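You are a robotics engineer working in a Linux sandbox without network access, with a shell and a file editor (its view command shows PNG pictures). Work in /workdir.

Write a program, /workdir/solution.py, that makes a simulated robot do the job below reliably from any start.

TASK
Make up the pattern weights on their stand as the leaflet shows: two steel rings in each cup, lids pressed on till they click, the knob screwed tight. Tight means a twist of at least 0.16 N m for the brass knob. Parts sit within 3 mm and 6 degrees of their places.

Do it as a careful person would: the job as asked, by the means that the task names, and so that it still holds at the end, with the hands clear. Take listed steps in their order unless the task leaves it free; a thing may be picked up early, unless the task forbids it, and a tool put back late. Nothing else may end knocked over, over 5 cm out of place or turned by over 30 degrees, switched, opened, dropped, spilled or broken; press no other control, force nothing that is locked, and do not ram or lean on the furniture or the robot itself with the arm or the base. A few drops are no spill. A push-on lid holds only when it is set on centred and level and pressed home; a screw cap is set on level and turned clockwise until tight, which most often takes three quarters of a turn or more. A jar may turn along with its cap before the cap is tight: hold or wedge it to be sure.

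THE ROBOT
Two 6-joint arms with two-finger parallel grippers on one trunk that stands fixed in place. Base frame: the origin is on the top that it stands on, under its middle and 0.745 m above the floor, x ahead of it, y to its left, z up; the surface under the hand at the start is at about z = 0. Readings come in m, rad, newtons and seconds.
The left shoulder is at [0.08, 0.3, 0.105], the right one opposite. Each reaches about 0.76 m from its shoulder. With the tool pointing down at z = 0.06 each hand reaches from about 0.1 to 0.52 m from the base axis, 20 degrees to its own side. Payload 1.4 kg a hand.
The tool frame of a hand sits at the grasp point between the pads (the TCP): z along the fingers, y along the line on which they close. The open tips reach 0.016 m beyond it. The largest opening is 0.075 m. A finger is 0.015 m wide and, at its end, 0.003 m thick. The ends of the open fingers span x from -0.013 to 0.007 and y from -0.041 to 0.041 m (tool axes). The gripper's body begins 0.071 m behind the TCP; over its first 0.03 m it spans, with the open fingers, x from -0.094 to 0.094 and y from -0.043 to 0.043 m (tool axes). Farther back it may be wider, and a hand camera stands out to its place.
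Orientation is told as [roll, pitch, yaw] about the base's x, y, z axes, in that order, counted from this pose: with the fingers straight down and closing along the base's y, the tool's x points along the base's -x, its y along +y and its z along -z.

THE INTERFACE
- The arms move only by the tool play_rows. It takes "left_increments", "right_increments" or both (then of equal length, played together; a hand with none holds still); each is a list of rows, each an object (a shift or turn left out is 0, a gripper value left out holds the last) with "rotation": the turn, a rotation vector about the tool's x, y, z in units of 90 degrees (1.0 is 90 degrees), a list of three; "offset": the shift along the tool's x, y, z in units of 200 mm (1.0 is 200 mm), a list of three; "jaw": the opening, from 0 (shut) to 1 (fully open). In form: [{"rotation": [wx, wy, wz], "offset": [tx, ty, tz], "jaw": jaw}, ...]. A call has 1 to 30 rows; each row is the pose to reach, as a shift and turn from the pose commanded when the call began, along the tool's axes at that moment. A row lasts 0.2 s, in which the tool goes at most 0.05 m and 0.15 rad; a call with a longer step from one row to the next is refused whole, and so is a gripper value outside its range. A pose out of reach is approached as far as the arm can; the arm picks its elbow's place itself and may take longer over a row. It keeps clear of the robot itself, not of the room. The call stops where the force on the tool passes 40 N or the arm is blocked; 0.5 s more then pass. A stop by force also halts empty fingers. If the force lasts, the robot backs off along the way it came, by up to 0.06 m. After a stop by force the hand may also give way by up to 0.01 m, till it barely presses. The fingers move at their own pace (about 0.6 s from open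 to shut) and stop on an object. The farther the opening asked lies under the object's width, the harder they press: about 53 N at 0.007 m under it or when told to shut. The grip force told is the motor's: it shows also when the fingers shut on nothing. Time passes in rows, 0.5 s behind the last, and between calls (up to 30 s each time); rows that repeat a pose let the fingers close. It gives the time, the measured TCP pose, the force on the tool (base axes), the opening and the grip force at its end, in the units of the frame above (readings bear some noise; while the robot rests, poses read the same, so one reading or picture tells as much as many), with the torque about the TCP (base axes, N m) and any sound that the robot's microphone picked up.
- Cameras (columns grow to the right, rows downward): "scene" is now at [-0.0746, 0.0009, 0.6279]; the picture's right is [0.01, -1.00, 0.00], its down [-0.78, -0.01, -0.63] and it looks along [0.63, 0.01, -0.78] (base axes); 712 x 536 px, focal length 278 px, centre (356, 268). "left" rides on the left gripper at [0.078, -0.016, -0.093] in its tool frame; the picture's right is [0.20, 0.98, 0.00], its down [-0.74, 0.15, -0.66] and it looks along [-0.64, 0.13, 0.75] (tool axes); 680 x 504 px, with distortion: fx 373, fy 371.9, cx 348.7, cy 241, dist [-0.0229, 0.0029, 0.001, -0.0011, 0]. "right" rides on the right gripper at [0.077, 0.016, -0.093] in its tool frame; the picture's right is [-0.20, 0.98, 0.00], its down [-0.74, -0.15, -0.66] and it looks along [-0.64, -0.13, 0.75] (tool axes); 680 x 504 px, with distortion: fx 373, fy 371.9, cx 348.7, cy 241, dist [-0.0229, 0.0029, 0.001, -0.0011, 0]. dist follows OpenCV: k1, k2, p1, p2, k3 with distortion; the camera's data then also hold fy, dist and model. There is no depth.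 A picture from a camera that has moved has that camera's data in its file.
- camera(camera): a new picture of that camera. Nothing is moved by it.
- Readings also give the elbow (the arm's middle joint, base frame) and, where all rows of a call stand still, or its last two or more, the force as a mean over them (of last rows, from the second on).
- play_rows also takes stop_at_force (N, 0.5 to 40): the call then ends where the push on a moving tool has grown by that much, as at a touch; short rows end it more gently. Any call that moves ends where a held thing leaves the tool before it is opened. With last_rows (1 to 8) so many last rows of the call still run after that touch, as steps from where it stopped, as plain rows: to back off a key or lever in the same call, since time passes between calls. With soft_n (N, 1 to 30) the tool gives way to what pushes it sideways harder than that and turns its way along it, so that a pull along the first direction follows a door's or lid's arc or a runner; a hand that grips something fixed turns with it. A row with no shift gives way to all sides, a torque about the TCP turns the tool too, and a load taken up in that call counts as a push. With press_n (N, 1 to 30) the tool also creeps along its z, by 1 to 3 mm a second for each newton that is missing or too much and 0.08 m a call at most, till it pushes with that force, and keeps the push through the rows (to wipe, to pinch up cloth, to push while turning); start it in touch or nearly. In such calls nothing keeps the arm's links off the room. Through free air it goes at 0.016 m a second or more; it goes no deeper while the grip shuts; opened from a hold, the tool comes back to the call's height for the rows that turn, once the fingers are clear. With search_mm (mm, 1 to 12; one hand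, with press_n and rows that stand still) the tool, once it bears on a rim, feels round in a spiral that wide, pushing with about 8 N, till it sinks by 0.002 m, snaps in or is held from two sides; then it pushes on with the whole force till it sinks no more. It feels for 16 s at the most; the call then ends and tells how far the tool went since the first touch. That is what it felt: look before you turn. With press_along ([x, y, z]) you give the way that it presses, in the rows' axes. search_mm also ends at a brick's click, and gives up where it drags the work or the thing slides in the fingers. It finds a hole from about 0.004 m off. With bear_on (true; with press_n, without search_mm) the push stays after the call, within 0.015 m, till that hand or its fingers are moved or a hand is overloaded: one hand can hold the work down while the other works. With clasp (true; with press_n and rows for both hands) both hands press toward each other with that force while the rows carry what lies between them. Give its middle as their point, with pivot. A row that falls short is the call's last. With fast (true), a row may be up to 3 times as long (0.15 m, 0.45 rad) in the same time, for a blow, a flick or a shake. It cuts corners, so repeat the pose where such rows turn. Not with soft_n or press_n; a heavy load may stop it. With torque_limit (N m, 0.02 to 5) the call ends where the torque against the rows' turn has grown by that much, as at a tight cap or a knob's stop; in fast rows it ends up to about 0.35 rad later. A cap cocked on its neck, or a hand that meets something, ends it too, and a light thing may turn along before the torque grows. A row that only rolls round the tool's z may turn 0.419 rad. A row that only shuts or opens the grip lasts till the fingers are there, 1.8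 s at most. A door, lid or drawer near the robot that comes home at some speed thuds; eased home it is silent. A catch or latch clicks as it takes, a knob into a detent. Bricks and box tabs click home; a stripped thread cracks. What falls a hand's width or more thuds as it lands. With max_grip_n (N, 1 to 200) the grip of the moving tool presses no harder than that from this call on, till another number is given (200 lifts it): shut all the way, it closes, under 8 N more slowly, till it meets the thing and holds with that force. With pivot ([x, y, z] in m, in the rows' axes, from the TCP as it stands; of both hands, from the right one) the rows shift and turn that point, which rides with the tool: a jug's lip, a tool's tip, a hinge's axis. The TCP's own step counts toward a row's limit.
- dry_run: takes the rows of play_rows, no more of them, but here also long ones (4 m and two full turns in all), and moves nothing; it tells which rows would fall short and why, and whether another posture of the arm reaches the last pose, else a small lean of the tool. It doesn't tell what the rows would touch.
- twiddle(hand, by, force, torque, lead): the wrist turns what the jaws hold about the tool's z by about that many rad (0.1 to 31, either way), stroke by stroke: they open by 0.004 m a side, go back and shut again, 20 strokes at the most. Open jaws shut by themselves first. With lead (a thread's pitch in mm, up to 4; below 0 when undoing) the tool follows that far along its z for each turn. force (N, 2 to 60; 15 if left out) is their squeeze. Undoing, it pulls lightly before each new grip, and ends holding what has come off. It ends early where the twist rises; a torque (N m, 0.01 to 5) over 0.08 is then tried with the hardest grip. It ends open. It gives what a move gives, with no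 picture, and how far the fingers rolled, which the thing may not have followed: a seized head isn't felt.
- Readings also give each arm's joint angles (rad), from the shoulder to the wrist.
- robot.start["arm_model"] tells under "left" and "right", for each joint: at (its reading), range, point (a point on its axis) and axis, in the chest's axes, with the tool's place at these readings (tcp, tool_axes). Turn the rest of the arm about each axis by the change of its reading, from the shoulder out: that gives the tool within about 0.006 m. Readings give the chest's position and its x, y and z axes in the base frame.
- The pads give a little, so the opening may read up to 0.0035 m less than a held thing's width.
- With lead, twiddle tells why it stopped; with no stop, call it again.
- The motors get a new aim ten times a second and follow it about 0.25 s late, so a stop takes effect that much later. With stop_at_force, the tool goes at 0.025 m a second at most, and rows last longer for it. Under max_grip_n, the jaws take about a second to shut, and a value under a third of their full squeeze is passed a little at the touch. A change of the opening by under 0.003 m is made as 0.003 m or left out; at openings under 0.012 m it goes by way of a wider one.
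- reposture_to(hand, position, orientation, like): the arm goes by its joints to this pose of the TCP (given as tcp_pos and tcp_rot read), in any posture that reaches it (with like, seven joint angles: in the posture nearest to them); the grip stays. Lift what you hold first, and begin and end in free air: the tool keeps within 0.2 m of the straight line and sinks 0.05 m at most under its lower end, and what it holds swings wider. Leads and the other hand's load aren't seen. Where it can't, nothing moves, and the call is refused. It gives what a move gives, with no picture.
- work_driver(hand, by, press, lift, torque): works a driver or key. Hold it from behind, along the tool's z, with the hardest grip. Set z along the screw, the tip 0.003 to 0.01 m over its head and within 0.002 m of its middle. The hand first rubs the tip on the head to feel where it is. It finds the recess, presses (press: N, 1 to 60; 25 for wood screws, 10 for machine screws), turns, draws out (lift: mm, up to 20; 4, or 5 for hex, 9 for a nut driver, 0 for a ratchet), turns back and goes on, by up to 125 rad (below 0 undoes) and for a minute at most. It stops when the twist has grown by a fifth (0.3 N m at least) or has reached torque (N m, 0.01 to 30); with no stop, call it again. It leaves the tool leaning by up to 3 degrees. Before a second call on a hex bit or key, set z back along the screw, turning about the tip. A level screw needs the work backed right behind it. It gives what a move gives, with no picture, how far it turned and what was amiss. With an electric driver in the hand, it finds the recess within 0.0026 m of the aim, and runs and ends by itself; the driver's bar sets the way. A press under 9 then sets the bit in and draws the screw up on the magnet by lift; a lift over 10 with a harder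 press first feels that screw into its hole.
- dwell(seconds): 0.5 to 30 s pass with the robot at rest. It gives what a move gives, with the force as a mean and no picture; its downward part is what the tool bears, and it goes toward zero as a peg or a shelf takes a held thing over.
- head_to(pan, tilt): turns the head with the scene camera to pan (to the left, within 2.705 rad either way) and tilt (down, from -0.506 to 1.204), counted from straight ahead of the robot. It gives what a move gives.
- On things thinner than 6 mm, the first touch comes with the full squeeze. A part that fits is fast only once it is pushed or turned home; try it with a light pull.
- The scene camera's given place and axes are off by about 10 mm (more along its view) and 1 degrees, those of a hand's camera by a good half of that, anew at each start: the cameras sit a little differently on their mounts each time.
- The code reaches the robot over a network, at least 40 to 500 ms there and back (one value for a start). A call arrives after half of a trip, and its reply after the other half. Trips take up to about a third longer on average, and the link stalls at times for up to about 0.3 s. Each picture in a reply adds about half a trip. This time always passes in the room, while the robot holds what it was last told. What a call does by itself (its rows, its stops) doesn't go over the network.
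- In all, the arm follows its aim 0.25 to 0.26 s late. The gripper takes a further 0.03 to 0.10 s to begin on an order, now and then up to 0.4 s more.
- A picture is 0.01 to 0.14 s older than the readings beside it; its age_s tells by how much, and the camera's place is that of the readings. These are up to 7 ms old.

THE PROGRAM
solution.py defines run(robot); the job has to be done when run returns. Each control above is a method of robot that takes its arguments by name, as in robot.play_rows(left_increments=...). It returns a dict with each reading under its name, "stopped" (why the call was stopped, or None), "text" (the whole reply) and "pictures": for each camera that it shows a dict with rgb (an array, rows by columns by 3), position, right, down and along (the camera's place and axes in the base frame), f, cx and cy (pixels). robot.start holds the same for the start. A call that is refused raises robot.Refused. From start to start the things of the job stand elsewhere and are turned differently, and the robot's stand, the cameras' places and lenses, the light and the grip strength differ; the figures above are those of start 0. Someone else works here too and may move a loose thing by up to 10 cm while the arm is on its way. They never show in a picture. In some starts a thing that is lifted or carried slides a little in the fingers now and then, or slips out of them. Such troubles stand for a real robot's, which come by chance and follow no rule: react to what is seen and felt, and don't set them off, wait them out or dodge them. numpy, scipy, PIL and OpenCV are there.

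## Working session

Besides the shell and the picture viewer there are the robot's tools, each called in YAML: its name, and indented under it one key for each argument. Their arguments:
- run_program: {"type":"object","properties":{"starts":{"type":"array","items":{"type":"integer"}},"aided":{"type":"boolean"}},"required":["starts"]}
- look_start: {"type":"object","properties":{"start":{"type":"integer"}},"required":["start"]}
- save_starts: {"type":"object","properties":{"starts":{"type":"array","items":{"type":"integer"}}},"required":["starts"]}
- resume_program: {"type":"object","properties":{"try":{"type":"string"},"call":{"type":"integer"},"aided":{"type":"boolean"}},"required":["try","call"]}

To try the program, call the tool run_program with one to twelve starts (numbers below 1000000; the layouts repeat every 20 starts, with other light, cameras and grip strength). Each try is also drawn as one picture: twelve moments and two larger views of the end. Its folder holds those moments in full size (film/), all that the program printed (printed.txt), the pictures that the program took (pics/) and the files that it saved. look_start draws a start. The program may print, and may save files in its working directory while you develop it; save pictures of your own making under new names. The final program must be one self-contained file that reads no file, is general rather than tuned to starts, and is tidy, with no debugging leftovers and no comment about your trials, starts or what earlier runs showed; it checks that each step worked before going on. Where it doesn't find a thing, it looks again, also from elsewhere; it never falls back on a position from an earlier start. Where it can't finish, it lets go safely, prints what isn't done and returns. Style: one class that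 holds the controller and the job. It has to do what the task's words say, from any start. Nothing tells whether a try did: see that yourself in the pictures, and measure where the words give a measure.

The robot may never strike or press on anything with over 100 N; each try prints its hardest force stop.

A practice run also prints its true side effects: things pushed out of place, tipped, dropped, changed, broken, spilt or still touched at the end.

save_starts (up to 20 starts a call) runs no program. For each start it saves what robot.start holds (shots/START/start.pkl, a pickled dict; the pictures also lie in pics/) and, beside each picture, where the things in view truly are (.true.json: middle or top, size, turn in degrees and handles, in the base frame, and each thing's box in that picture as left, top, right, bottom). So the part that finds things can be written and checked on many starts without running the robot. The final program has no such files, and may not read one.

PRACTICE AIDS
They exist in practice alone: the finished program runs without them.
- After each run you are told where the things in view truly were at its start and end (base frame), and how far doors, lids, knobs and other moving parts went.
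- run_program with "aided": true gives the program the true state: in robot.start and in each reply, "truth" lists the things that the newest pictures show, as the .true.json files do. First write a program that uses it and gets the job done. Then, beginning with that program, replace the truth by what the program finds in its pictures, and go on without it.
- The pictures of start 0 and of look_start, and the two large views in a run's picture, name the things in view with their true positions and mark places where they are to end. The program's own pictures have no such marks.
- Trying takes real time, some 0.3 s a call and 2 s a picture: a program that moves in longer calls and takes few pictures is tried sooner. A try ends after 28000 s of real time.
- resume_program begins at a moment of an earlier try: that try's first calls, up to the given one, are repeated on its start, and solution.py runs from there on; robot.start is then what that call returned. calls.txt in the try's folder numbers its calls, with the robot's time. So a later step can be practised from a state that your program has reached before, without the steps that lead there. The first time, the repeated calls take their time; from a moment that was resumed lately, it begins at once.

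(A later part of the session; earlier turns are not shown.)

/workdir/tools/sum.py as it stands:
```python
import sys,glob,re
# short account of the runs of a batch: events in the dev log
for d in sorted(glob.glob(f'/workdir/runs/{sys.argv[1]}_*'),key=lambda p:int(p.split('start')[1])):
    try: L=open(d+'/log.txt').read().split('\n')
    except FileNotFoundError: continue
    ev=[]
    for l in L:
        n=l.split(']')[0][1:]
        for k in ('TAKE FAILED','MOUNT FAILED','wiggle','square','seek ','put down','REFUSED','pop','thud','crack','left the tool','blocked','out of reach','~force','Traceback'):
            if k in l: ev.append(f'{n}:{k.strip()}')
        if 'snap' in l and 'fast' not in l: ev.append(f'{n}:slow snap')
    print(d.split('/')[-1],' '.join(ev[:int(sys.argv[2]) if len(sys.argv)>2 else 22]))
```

run_program:
  starts: [47,53,54,55,56,57,58,59,70,73]
  aided: true

```text
start 47: the program ran to its end; ended at 1576 s after 567 calls; force stops 0; side effects: none; picture: runs/052_start47/film.png
truly, at the start (base frame, m): weight stand middle [0.36, -0.006, 0.083], turned -84.0 degrees; weight cup middle [0.289, 0.191, 0.018], turned -93.0 degrees; steel ring middle [0.3, -0.196, 0.009], turned -89.0 degrees; steel ring middle [0.395, -0.194, 0.009], turned -89.0 degrees; weight cup middle [0.299, 0.375, 0.018], turned -93.0 degrees; steel ring middle [0.301, -0.268, 0.009], turned -89.0 degrees; steel ring middle [0.396, -0.266, 0.009], turned -89.0 degrees; weight cup middle [0.294, 0.283, 0.018], turned -93.0 degrees; steel ring middle [0.303, -0.34, 0.009], turned -89.0 degrees; steel ring middle [0.398, -0.338, 0.009], turned -89.0 degrees; ring pincushion middle [0.399, -0.407, 0.018], turned -89.0 degrees; weight lid middle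 [0.394, 0.277, 0.012], turned -93.0 degrees; weight lid middle [0.389, 0.185, 0.012], turned -93.0 degrees; weight lid middle [0.399, 0.369, 0.012], turned -93.0 degrees; brass knob middle [0.304, -0.409, 0.015], turned -89.0 degrees; cup tray middle [0.344, 0.28, 0.007], turned -93.0 degrees
truly, at the end (base frame, m): weight stand middle [0.36, -0.006, 0.083], turned -84.0 degrees; weight cup middle [0.36, -0.006, 0.037], turned -144.0 degrees; weight cup middle [0.36, -0.005, 0.072], turned 156.0 degrees; weight cup middle [0.36, -0.005, 0.106], turned -84.0 degrees; ring pincushion middle [0.359, -0.006, 0.14], turned -28.0 degrees; weight lid middle [0.36, -0.006, 0.052], turned -144.0 degrees; weight lid middle [0.36, -0.005, 0.086], turned -144.0 degrees; weight lid middle [0.36, -0.005, 0.121], turned -144.0 degrees; brass knob middle [0.36, -0.006, 0.165], turned -22.0 degrees; ring tray middle [0.352, -0.299, 0.007], turned -89.0 degrees; cup tray middle [0.344, 0.28, 0.007], turned -93.0 degrees

start 53: the program ran to its end; ended at 1871 s after 669 calls; force stops 0; side effects: none; picture: runs/052_start53/film.png
truly, at the start (base frame, m): weight stand middle [0.341, 0.146, 0.083], turned -94.0 degrees; weight cup middle [0.302, 0.33, 0.018], turned -93.0 degrees; steel ring middle [0.32, -0.053, 0.009], turned -101.0 degrees; steel ring middle [0.414, -0.071, 0.009], turned -101.0 degrees; steel ring middle [0.307, -0.124, 0.009], turned -101.0 degrees; steel ring middle [0.4, -0.142, 0.009], turned -101.0 degrees; weight cup middle [0.307, 0.422, 0.018], turned -93.0 degrees; steel ring middle [0.293, -0.195, 0.009], turned -101.0 degrees; steel ring middle [0.387, -0.212, 0.009], turned -101.0 degrees; ring pincushion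 middle [0.374, -0.28, 0.018], turned -101.0 degrees; weight lid middle [0.407, 0.417, 0.012], turned -93.0 degrees; weight lid middle [0.402, 0.325, 0.012], turned -93.0 degrees; weight lid middle [0.411, 0.509, 0.012], turned -93.0 degrees; brass knob middle [0.281, -0.262, 0.015], turned -101.0 degrees; cup tray middle [0.357, 0.419, 0.007], turned -93.0 degrees; ring tray middle [0.35, -0.166, 0.007], turned -101.0 degrees
truly, at the end (base frame, m): weight stand middle [0.341, 0.146, 0.083], turned -94.0 degrees; weight cup middle [0.341, 0.145, 0.037], turned -155.0 degrees; weight cup middle [0.341, 0.146, 0.072], turned -155.0 degrees; weight cup middle [0.341, 0.146, 0.108], turned -95.0 degrees; ring pincushion middle [0.341, 0.145, 0.142], turned -44.0 degrees; weight lid middle [0.341, 0.145, 0.052], turned -155.0 degrees; weight lid middle [0.341, 0.146, 0.087], turned -95.0 degrees; weight lid middle [0.341, 0.146, 0.122], turned -155.0 degrees; brass knob middle [0.341, 0.146, 0.165], turned -25.0 degrees; cup tray middle [0.357, 0.419, 0.007], turned -93.0 degrees; ring tray middle [0.35, -0.165, 0.007], turned -101.0 degrees

start 54: the program ran to its end; ended at 1713 s after 601 calls; force stops 0; side effects: none; picture: runs/052_start54/film.png
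truly, at the start (base frame, m): weight stand middle [0.328, -0.024, 0.083], turned -74.0 degrees; weight cup middle [0.258, 0.169, 0.018], turned -93.0 degrees; steel ring middle [0.274, -0.22, 0.009], turned -94.0 degrees; steel ring middle [0.369, -0.226, 0.009], turned -94.0 degrees; weight cup middle [0.266, 0.353, 0.018], turned -93.0 degrees; steel ring middle [0.27, -0.292, 0.009], turned -94.0 degrees; steel ring middle [0.365, -0.298, 0.009], turned -94.0 degrees; weight cup middle [0.262, 0.261, 0.018], turned -93.0 degrees; steel ring middle [0.265, -0.364, 0.009], turned -94.0 degrees; steel ring middle [0.36, -0.37, 0.009], turned -94.0 degrees; ring pincushion middle [0.356, -0.438, 0.018], turned -94.0 degrees; weight lid middle [0.362, 0.256, 0.012], turned -93.0 degrees; weight lid middle [0.358, 0.164, 0.012], turned -93.0 degrees; weight lid middle [0.366, 0.348, 0.012], turned -93.0 degrees; ring tray middle [0.318, -0.328, 0.007], turned -94.0 degrees; cup tray middle [0.312, 0.258, 0.007], turned -93.0 degrees
truly, at the end (base frame, m): weight stand middle [0.328, -0.024, 0.083], turned -74.0 degrees; weight cup middle [0.328, -0.024, 0.037], turned -135.0 degrees; weight cup middle [0.328, -0.023, 0.072], turned 167.0 degrees; weight cup middle [0.328, -0.024, 0.106], turned -73.0 degrees; ring pincushion middle [0.328, -0.024, 0.14], turned -23.0 degrees; weight lid middle [0.328, -0.024, 0.052], turned -135.0 degrees; weight lid middle [0.328, -0.023, 0.086], turned -133.0 degrees; weight lid middle [0.328, -0.024, 0.121], turned -133.0 degrees; brass knob middle [0.328, -0.024, 0.165], turned 5.0 degrees; ring tray middle [0.318, -0.327, 0.007], turned -94.0 degrees; cup tray middle [0.312, 0.258, 0.007], turned -93.0 degrees

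start 55: the program ran to its end; ended at 1678 s after 571 calls; force stops 0; side effects: none; picture: runs/052_start55/film.png
truly, at the start (base frame, m): weight stand middle [0.378, 0.081, 0.083], turned -93.0 degrees; weight cup middle [0.298, 0.271, 0.018], turned -91.0 degrees; steel ring middle [0.272, -0.144, 0.009], turned -71.0 degrees; steel ring middle [0.362, -0.113, 0.009], turned -71.0 degrees; weight cup middle [0.302, 0.455, 0.018], turned -91.0 degrees; steel ring middle [0.295, -0.212, 0.009], turned -71.0 degrees; steel ring middle [0.385, -0.182, 0.009], turned -71.0 degrees; weight cup middle [0.3, 0.363, 0.018], turned -91.0 degrees; steel ring middle [0.319, -0.281, 0.009], turned -71.0 degrees; steel ring middle [0.409, -0.25, 0.009], turned -71.0 degrees; ring pincushion middle [0.431, -0.315, 0.018], turned -71.0 degrees; weight lid middle [0.4, 0.362, 0.012], turned -91.0 degrees; weight lid middle [0.398, 0.27, 0.012], turned -91.0 degrees; weight lid middle [0.402, 0.454, 0.012], turned -91.0 degrees; brass knob middle [0.341, -0.346, 0.015], turned -71.0 degrees; cup tray middle [0.35, 0.363, 0.007], turned -91.0 degrees
truly, at the end (base frame, m): weight stand middle [0.378, 0.081, 0.083], turned -93.0 degrees; weight cup middle [0.378, 0.081, 0.037], turned -94.0 degrees; weight cup middle [0.378, 0.081, 0.072], turned 147.0 degrees; weight cup middle [0.378, 0.081, 0.106], turned 147.0 degrees; ring pincushion middle [0.378, 0.081, 0.14], turned -14.0 degrees; weight lid middle [0.378, 0.081, 0.052], turned -153.0 degrees; weight lid middle [0.378, 0.081, 0.086], turned -153.0 degrees; weight lid middle [0.378, 0.081, 0.121], turned -153.0 degrees; brass knob middle [0.378, 0.081, 0.165], turned -12.0 degrees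; cup tray middle [0.35, 0.363, 0.007], turned -91.0 degrees; ring tray middle [0.353, -0.227, 0.007], turned -71.0 degrees

start 56: the program ran to its end; ended at 1674 s after 624 calls; force stops 0; side effects: none; picture: runs/052_start56/film.png
truly, at the start (base frame, m): weight stand middle [0.392, -0.048, 0.083], turned -92.0 degrees; weight cup middle [0.277, 0.17, 0.018], turned -107.0 degrees; steel ring middle [0.321, -0.227, 0.009], turned -97.0 degrees; steel ring middle [0.416, -0.239, 0.009], turned -97.0 degrees; weight cup middle [0.331, 0.345, 0.018], turned -107.0 degrees; steel ring middle [0.313, -0.299, 0.009], turned -97.0 degrees; steel ring middle [0.407, -0.31, 0.009], turned -97.0 degrees; weight cup middle [0.304, 0.257, 0.018], turned -107.0 degrees; steel ring middle [0.304, -0.37, 0.009], turned -97.0 degrees; steel ring middle [0.398, -0.382, 0.009], turned -97.0 degrees; ring pincushion middle [0.39, -0.45, 0.018], turned -97.0 degrees; weight lid middle [0.4, 0.228, 0.012], turned -107.0 degrees; weight lid middle [0.373, 0.14, 0.012], turned -107.0 degrees; weight lid middle [0.427, 0.316, 0.012], turned -107.0 degrees; brass knob middle [0.295, -0.439, 0.015], turned -97.0 degrees; cup tray middle [0.352, 0.243, 0.007], turned -107.0 degrees
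truly, at the end (base frame, m): weight stand middle [0.392, -0.048, 0.083], turned -92.0 degrees; weight cup middle [0.393, -0.048, 0.037], turned -151.0 degrees; weight cup middle [0.392, -0.048, 0.072], turned -152.0 degrees; weight cup middle [0.392, -0.048, 0.106], turned 147.0 degrees; ring pincushion middle [0.392, -0.048, 0.14], turned -36.0 degrees; weight lid middle [0.393, -0.048, 0.052], turned -152.0 degrees; weight lid middle [0.392, -0.048, 0.086], turned -153.0 degrees; weight lid middle [0.392, -0.048, 0.121], turned -153.0 degrees; brass knob middle [0.392, -0.048, 0.165], turned -30.0 degrees; ring tray middle [0.358, -0.338, 0.007], turned -97.0 degrees; cup tray middle [0.352, 0.243, 0.007], turned -107.0 degrees

start 57: the program ran to its end; ended at 1665 s after 602 calls; force stops 0; side effects: none; picture: runs/052_start57/film.png
truly, at the start (base frame, m): weight stand middle [0.338, 0.038, 0.083], turned -100.0 degrees; weight cup middle [0.267, 0.246, 0.018], turned -81.0 degrees; steel ring middle [0.271, -0.152, 0.009], turned -97.0 degrees; steel ring middle [0.366, -0.164, 0.009], turned -97.0 degrees; steel ring middle [0.263, -0.224, 0.009], turned -97.0 degrees; steel ring middle [0.357, -0.235, 0.009], turned -97.0 degrees; weight cup middle [0.252, 0.337, 0.018], turned -81.0 degrees; steel ring middle [0.254, -0.295, 0.009], turned -97.0 degrees; steel ring middle [0.348, -0.307, 0.009], turned -97.0 degrees; ring pincushion middle [0.34, -0.375, 0.018], turned -97.0 degrees; weight lid middle [0.35, 0.353, 0.012], turned -81.0 degrees; weight lid middle [0.366, 0.262, 0.012], turned -81.0 degrees; weight lid middle [0.335, 0.444, 0.012], turned -81.0 degrees; brass knob middle [0.246, -0.364, 0.015], turned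 -97.0 degrees; cup tray middle [0.301, 0.345, 0.007], turned -81.0 degrees; ring tray middle [0.308, -0.263, 0.007], turned -97.0 degrees
truly, at the end (base frame, m): weight stand middle [0.338, 0.038, 0.083], turned -100.0 degrees; weight cup middle [0.338, 0.038, 0.037], turned 141.0 degrees; weight cup middle [0.337, 0.038, 0.072], turned 140.0 degrees; weight cup middle [0.338, 0.038, 0.106], turned 138.0 degrees; ring pincushion middle [0.337, 0.038, 0.14], turned -30.0 degrees; weight lid middle [0.338, 0.038, 0.052], turned -159.0 degrees; weight lid middle [0.337, 0.038, 0.086], turned -160.0 degrees; weight lid middle [0.338, 0.038, 0.121], turned -161.0 degrees; brass knob middle [0.338, 0.038, 0.165], turned 13.0 degrees; cup tray middle [0.301, 0.345, 0.007], turned -81.0 degrees; ring tray middle [0.309, -0.263, 0.007], turned -97.0 degrees

start 58: the program ran to its end; ended at 1822 s after 687 calls; force stops 0; side effects: none; picture: runs/052_start58/film.png
truly, at the start (base frame, m): weight stand middle [0.389, 0.074, 0.083], turned -53.0 degrees; weight cup middle [0.279, 0.291, 0.018], turned -97.0 degrees; steel ring middle [0.286, -0.142, 0.009], turned -83.0 degrees; steel ring middle [0.38, -0.13, 0.009], turned -83.0 degrees; weight cup middle [0.3, 0.474, 0.018], turned -97.0 degrees; steel ring middle [0.295, -0.214, 0.009], turned -83.0 degrees; steel ring middle [0.389, -0.201, 0.009], turned -83.0 degrees; weight cup middle [0.29, 0.382, 0.018], turned -97.0 degrees; steel ring middle [0.304, -0.285, 0.009], turned -83.0 degrees; steel ring middle [0.399, -0.273, 0.009], turned -83.0 degrees; ring pincushion middle [0.407, -0.341, 0.018], turned -83.0 degrees; weight lid middle [0.389, 0.371, 0.012], turned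 -97.0 degrees; weight lid middle [0.378, 0.279, 0.012], turned -97.0 degrees; weight lid middle [0.399, 0.462, 0.012], turned -97.0 degrees; brass knob middle [0.313, -0.353, 0.015], turned -83.0 degrees; ring tray middle [0.349, -0.24, 0.007], turned -83.0 degrees
truly, at the end (base frame, m): weight stand middle [0.389, 0.074, 0.083], turned -53.0 degrees; weight cup middle [0.389, 0.075, 0.037], turned -172.0 degrees; weight cup middle [0.389, 0.074, 0.072], turned -172.0 degrees; weight cup middle [0.39, 0.075, 0.106], turned -113.0 degrees; ring pincushion middle [0.39, 0.075, 0.14], turned -17.0 degrees; weight lid middle [0.389, 0.075, 0.052], turned -172.0 degrees; weight lid middle [0.389, 0.074, 0.086], turned -112.0 degrees; weight lid middle [0.39, 0.075, 0.121], turned -174.0 degrees; brass knob middle [0.389, 0.074, 0.165], turned -150.0 degrees; cup tray middle [0.339, 0.376, 0.007], turned -97.0 degrees; ring tray middle [0.349, -0.24, 0.007], turned -83.0 degrees

start 59: the program ran to its end; ended at 1686 s after 584 calls; force stops 0; side effects: none; picture: runs/052_start59/film.png
truly, at the start (base frame, m): weight stand middle [0.383, -0.03, 0.083], turned -113.0 degrees; weight cup middle [0.324, 0.202, 0.018], turned -91.0 degrees; steel ring middle [0.294, -0.205, 0.009], turned -90.0 degrees; steel ring middle [0.389, -0.205, 0.009], turned -90.0 degrees; weight cup middle [0.326, 0.386, 0.018], turned -91.0 degrees; steel ring middle [0.294, -0.277, 0.009], turned -90.0 degrees; steel ring middle [0.389, -0.277, 0.009], turned -90.0 degrees; weight cup middle [0.325, 0.294, 0.018], turned -91.0 degrees; steel ring middle [0.295, -0.349, 0.009], turned -90.0 degrees; steel ring middle [0.39, -0.349, 0.009], turned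 -90.0 degrees; ring pincushion middle [0.39, -0.418, 0.018], turned -90.0 degrees; weight lid middle [0.425, 0.293, 0.012], turned -91.0 degrees; weight lid middle [0.424, 0.201, 0.012], turned -91.0 degrees; weight lid middle [0.426, 0.385, 0.012], turned -91.0 degrees; brass knob middle [0.295, -0.418, 0.015], turned -90.0 degrees; cup tray middle [0.375, 0.293, 0.007], turned -91.0 degrees
truly, at the end (base frame, m): weight stand middle [0.383, -0.03, 0.083], turned -113.0 degrees; weight cup middle [0.383, -0.03, 0.037], turned -112.0 degrees; weight cup middle [0.383, -0.03, 0.072], turned -113.0 degrees; weight cup middle [0.382, -0.03, 0.106], turned -112.0 degrees; ring pincushion middle [0.383, -0.03, 0.14], turned -30.0 degrees; weight lid middle [0.383, -0.03, 0.052], turned -112.0 degrees; weight lid middle [0.383, -0.03, 0.086], turned -113.0 degrees; weight lid middle [0.382, -0.03, 0.121], turned -112.0 degrees; brass knob middle [0.383, -0.03, 0.165], turned -24.0 degrees; ring tray middle [0.345, -0.31, 0.007], turned -90.0 degrees; cup tray middle [0.375, 0.293, 0.007], turned -91.0 degrees

start 70: the program ran to its end; ended at 1917 s after 645 calls; force stops 0; side effects: none; picture: runs/052_start70/film.png
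truly, at the start (base frame, m): weight stand middle [0.333, 0.073, 0.083], turned -92.0 degrees; weight cup middle [0.29, 0.289, 0.018], turned -73.0 degrees; steel ring middle [0.296, -0.096, 0.009], turned -101.0 degrees; steel ring middle [0.389, -0.114, 0.009], turned -101.0 degrees; steel ring middle [0.283, -0.167, 0.009], turned -101.0 degrees; steel ring middle [0.376, -0.184, 0.009], turned -101.0 degrees; weight cup middle [0.264, 0.377, 0.018], turned -73.0 degrees; steel ring middle [0.269, -0.237, 0.009], turned -101.0 degrees; steel ring middle [0.363, -0.255, 0.009], turned -101.0 degrees; ring pincushion middle [0.35, -0.323, 0.018], turned -101.0 degrees; weight lid middle [0.36, 0.405, 0.012], turned -73.0 degrees; weight lid middle [0.386, 0.317, 0.012], turned -73.0 degrees; weight lid middle [0.333, 0.494, 0.012], turned -73.0 degrees; brass knob middle [0.257, -0.305, 0.015], turned -101.0 degrees; ring tray middle [0.326, -0.208, 0.007], turned -101.0 degrees; cup tray middle [0.312, 0.391, 0.007], turned -73.0 degrees
truly, at the end (base frame, m): weight stand middle [0.333, 0.073, 0.083], turned -92.0 degrees; weight cup middle [0.334, 0.073, 0.037], turned -152.0 degrees; weight cup middle [0.334, 0.073, 0.072], turned 148.0 degrees; weight cup middle [0.333, 0.073, 0.106], turned 148.0 degrees; ring pincushion middle [0.333, 0.073, 0.14], turned -42.0 degrees; weight lid middle [0.334, 0.073, 0.052], turned -152.0 degrees; weight lid middle [0.334, 0.073, 0.086], turned -152.0 degrees; weight lid middle [0.333, 0.073, 0.121], turned -152.0 degrees; brass knob middle [0.333, 0.073, 0.165], turned -8.0 degrees; cup tray middle [0.312, 0.391, 0.007], turned -73.0 degrees; ring tray middle [0.326, -0.208, 0.007], turned -101.0 degrees

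start 73: the program ran to its end; ended at 1687 s after 590 calls; force stops 0; side effects: none; picture: runs/052_start73/film.png
truly, at the start (base frame, m): weight stand middle [0.341, 0.146, 0.083], turned -94.0 degrees; weight cup middle [0.302, 0.33, 0.018], turned -93.0 degrees; steel ring middle [0.32, -0.053, 0.009], turned -101.0 degrees; steel ring middle [0.414, -0.071, 0.009], turned -101.0 degrees; steel ring middle [0.307, -0.124, 0.009], turned -101.0 degrees; steel ring middle [0.4, -0.142, 0.009], turned -101.0 degrees; weight cup middle [0.307, 0.422, 0.018], turned -93.0 degrees; steel ring middle [0.293, -0.195, 0.009], turned -101.0 degrees; steel ring middle [0.387, -0.212, 0.009], turned -101.0 degrees; ring pincushion middle [0.374, -0.28, 0.018], turned -101.0 degrees; weight lid middle [0.407, 0.417, 0.012], turned -93.0 degrees; weight lid middle [0.402, 0.325, 0.012], turned -93.0 degrees; weight lid middle [0.411, 0.509, 0.012], turned -93.0 degrees; brass knob middle [0.281, -0.262, 0.015], turned -101.0 degrees; cup tray middle [0.357, 0.419, 0.007], turned -93.0 degrees; ring tray middle [0.35, -0.166, 0.007], turned -101.0 degrees
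truly, at the end (base frame, m): weight stand middle [0.341, 0.146, 0.083], turned -94.0 degrees; weight cup middle [0.342, 0.146, 0.037], turned -154.0 degrees; weight cup middle [0.341, 0.146, 0.072], turned -154.0 degrees; weight cup middle [0.342, 0.146, 0.106], turned -94.0 degrees; ring pincushion middle [0.341, 0.146, 0.14], turned -45.0 degrees; weight lid middle [0.342, 0.146, 0.052], turned -154.0 degrees; weight lid middle [0.341, 0.146, 0.086], turned -94.0 degrees; weight lid middle [0.342, 0.146, 0.121], turned -154.0 degrees; brass knob middle [0.341, 0.146, 0.165], turned -20.0 degrees; cup tray middle [0.357, 0.419, 0.007], turned -93.0 degrees; ring tray middle [0.35, -0.166, 0.007], turned -101.0 degrees
```

```bash
cd /workdir && ls && cat build.sh && python3 tools/sum.py 052 2>&1 | cut -c1-220 | head -150
```

```text
build.sh
my
pics
runs
shots
solution.py
src
src_bak_1
src_bak_2
src_bak_3
src_bak_4
start0
tools
#!/bin/bash
# dev build: ./build.sh ; resumed: ./build.sh resume RUN CALL ; final build: ./build.sh final
cd /workdir
if [ "$1" = final ]; then cat src/a.py src/b.py src/c.py src/z.py | grep -v -E '^ *self\.(debug|checkpoint)\(' | cat -s | python3 tools/blank.py > solution.py
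else cat src/a.py src/b.py src/c.py src/dev.py src/exp.py > solution.py; fi
if [ "$1" = resume ]; then echo "RESUME=($3,'$(base64 -w0 runs/$2*/ck_$3.pkl)')" >> solution.py; fi
python3 -c "import ast;ast.parse(open('/workdir/solution.py').read())"
052_start47 
052_start53 118:TAKE FAILED 122:seek 303:MOUNT FAILED 364:slow snap
052_start54 158:wiggle 159:MOUNT FAILED 172:wiggle 391:thud 391:left the tool 391:MOUNT FAILED 394:seek
052_start55 
052_start56 151:TAKE FAILED 155:seek 408:wiggle
052_start57 72:wiggle 594:left the tool
052_start58 68:wiggle 69:MOUNT FAILED 95:TAKE FAILED 99:seek 552:left the tool 552:TAKE FAILED 556:seek 577:put down 582:seek 683:out of reach
052_start59 70:wiggle 439:wiggle
052_start70 111:TAKE FAILED 115:seek 281:left the tool 281:TAKE FAILED 286:seek
052_start73 47:seek 585:out of reach
```

```bash
cd /workdir && cat tools/lg.sh; tools/lg.sh 052_start58 590 700 200 | head -150
```

```text
#!/bin/bash
# lg.sh RUN from to
grep -v "^ \[" /workdir/runs/$1*/log.txt | awk -F'[][]' -v a=$2 -v b=$3 '$2>=a && $2<=b' | sed 's/! play_rows//; s/hand out of reach, approached as far as the arm can//' | cut -c1-${4:-200}
[592]   hover knob q 0.89 [ 3.2  0.4 -3.5] blend [ 0.5 -0.2  0. ]
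[596]   settle 3 [-1.3 -1.6 -2.5]
[597]   hover knob q 0.97 [1.5 1.2 0.1] blend [0.4 0.7 0.5]
[597]   placed [ 341.8 -155.5    7.1] minus true [-1.2 -2.5]
[598]   grip lag (fwd,left,up) [ 0.4 -0.4  1.2] tip z 13.2 [0.8, 0.9, 0.5]
[606]   settle 3 [ 1.9 -0.2  1.1]
[608]   view right q 0.95/40 0.76/41 d [ 1.2  1.8 12. ] stand [1.7 0.5 0.7] tilt 4.5
[608]   view left q 1.00/12 0.81/145 d [ 1.1  2.2 12.7] stand [ 1.7 -2.6  1.4] tilt 4.4
[608]   aim [ 1.6  2.1 12.2] bias [ 0.3 -1.7  0.8] in_hand [10.6  0.5 20.6] true [('stand', 389, 74, 83, -53.0, 0)] [('knob', 389, 76, 186, -150.0, 0)]
[609]   settle 1 [-0.2 -0.1 -0.6]
[610]   lower True lag [0.4 0.5 4.5] tip z 168.2 [2.6, 1.7, 1.4]
[612]    set h 48.4 tip [  2.   -0.8 168.2] hh -3.4 Tz 0.0 o 0.0272 s83:-53 c37:-172 c72:-172 c106:-113 p140:-27 k171:-150
[613]    turned h 8.3 tip [  1.   -0.5 167.6] hh -4.0 Tz 0.04 o 0.0272 s83:-53 c37:-172 c72:-172 c106:-113 p140:-27 k170:171
[614]    pulled h 8.3 tip [  0.3  -0.2 168. ] hh -3.5 Tz 0.03 o 0.0272 s83:-53 c37:-172 c72:-172 c106:-113 p140:-27 k170:170
[616] checkpoint knob started 1573.2
[618]    stroke h 2.3 tip [  1.2  -0.5 162. ]  Tz 0.06 o 0.0269 s83:-53 c37:-172 c72:-172 c106:-113 p140:-27 k170:78
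[621]    stroke h 3.1 tip [  1.3  -0.2 161.6]  Tz 0.04 o 0.0275 s83:-53 c37:-172 c72:-172 c106:-113 p140:-27 k170:-13
[623]    stroke h 2.9 tip [  1.1  -0.3 161.4]  Tz 0.04 o 0.0265 s83:-53 c37:-172 c72:-172 c106:-113 p140:-26 k170:-105
[625]    stroke h 3.0 tip [  1.6  -0.3 159.5]  Tz 0.06 o 0.0275 s83:-53 c37:-172 c72:-172 c106:-113 p140:-26 k169:163
[627]    stroke h 3.0 tip [  1.1  -0.2 160.6]  Tz 0.04 o 0.0265 s83:-53 c37:-172 c72:-172 c106:-113 p140:-25 k169:74
[629]    stroke h 3.1 tip [  1.3  -0.3 160.1]  Tz 0.06 o 0.0275 s83:-53 c37:-172 c72:-172 c106:-113 p140:-25 k169:-18
[631]    stroke h 3.1 tip [  0.9  -0.3 159.7]  Tz 0.09 o 0.0265 s83:-53 c37:-172 c72:-172 c106:-113 p140:-25 k169:-106
[633]    stroke h 3.0 tip [  1.3   0.  161.1]  Tz -0.01 o 0.0275 s83:-53 c37:-172 c72:-172 c106:-113 p140:-24 k168:162
[635]    stroke h 2.9 tip [  1.5  -0.4 161.5]  Tz 0.06 o 0.0265 s83:-53 c37:-172 c72:-172 c106:-113 p140:-23 k168:73
[637]    stroke h 3.1 tip [  1.3  -0.3 161.6]  Tz 0.05 o 0.0275 s83:-53 c37:-172 c72:-172 c106:-113 p140:-23 k168:-19
[639]    stroke h 2.7 tip [  1.6  -0.4 162.5]  Tz 0.04 o 0.0265 s83:-53 c37:-172 c72:-172 c106:-113 p140:-23 k168:-106
[641]    stroke h 3.0 tip [  1.1  -0.3 161.8]  Tz 0.05 o 0.0275 s83:-53 c37:-172 c72:-172 c106:-113 p140:-23 k167:163
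[643]    stroke h 3.2 tip [  0.6  -0.1 160.8]  Tz 0.02 o 0.0265 s83:-53 c37:-172 c72:-172 c106:-113 p140:-22 k167:74
[645]    stroke h 3.1 tip [  1.8  -0.2 161.9]  Tz 0.07 o 0.0275 s83:-53 c37:-172 c72:-172 c106:-113 p140:-22 k167:-17
[647]    stroke h 2.7 tip [  2.   -0.2 162.1]  Tz 0.05 o 0.0265 s83:-53 c37:-172 c72:-172 c106:-113 p140:-22 k167:-106
[649]    stroke h 3.0 tip [  0.8  -0.3 160.7]  Tz 0.02 o 0.0275 s83:-53 c37:-172 c72:-172 c106:-113 p140:-21 k166:163
[651]    stroke h 3.2 tip [  1.5  -0.2 161.1]  Tz 0.03 o 0.0265 s83:-53 c37:-172 c72:-172 c106:-113 p140:-21 k166:75
[653]    stroke h 3.0 tip [  1.   -0.4 161.5]  Tz 0.05 o 0.0275 s83:-53 c37:-172 c72:-172 c106:-113 p140:-21 k166:-17
[655]    stroke h 2.7 tip [  0.2  -0.2 160.8]  Tz 0.04 o 0.0265 s83:-53 c37:-172 c72:-172 c106:-113 p140:-21 k166:-106
[657]    stroke h 73.4 tip [  0.7   0.8 162.6]  Tz 0.03 o 0.0275 s83:-53 c37:-172 c72:-172 c106:-113 p140:-20 k166:-127
[657] checkpoint knob run down 1747.8
[662]    friction [2. 2. 1. 2.]
[665]    tighten h 48.3 tip [  1.6   1.1 162.4]  Tz 0.05 o 0.0262 s83:-53 c37:-172 c72:-172 c106:-113 p140:-21 k165:-171
[666]    tighten h 3.1 tip [  1.4  -0.2 162.3]  Tz 0.07 o 0.0262 s83:-53 c37:-172 c72:-172 c106:-113 p140:-21 k165:144
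[670]    tighten h 49.0 tip [  1.4   0.6 161.1]  Tz 0.05 o 0.0269 s83:-53 c37:-172 c72:-172 c106:-113 p140:-20 k165:98
[671]    tighten h 3.7 tip [  1.1  -0.2 160.8]  Tz 0.02 o 0.0269 s83:-53 c37:-172 c72:-172 c106:-113 p140:-20 k165:53
[674]    tighten h 48.8 tip [  2.    1.2 161.9]  Tz 0.06 o 0.0258 s83:-53 c37:-172 c72:-172 c106:-113 p140:-19 k165:10
[675]    tighten h 3.4 tip [  2.1  -0.2 161.3]  Tz 0.05 o 0.0258 s83:-53 c37:-172 c72:-172 c106:-113 p140:-19 k165:-35
[678]    tighten h 49.7 tip [  1.    0.1 160.7]  Tz 0.07 o 0.0269 s83:-53 c37:-172 c72:-172 c106:-113 p140:-17 k165:-81
[679]    tighten h 4.2 tip [  0.7  -0.5 160.5]  Tz 0.09 o 0.0269 s83:-53 c37:-172 c72:-172 c106:-113 p140:-17 k165:-127
[682]    tighten h 52.4 tip [  4.2   3.5 161.2]  Tz 0.6 o 0.0269 s83:-53 c37:-172 c72:-172 c106:-113 p140:-17 k165:-150
[683]    {} None ["right : row 1 (row 1: the arm can't take that pose from this posture; short by 0.0 m and 0.052 rad)"]
[687] checkpoint knob 1821.9
[687] end 1821.9 1291.39510846138
```

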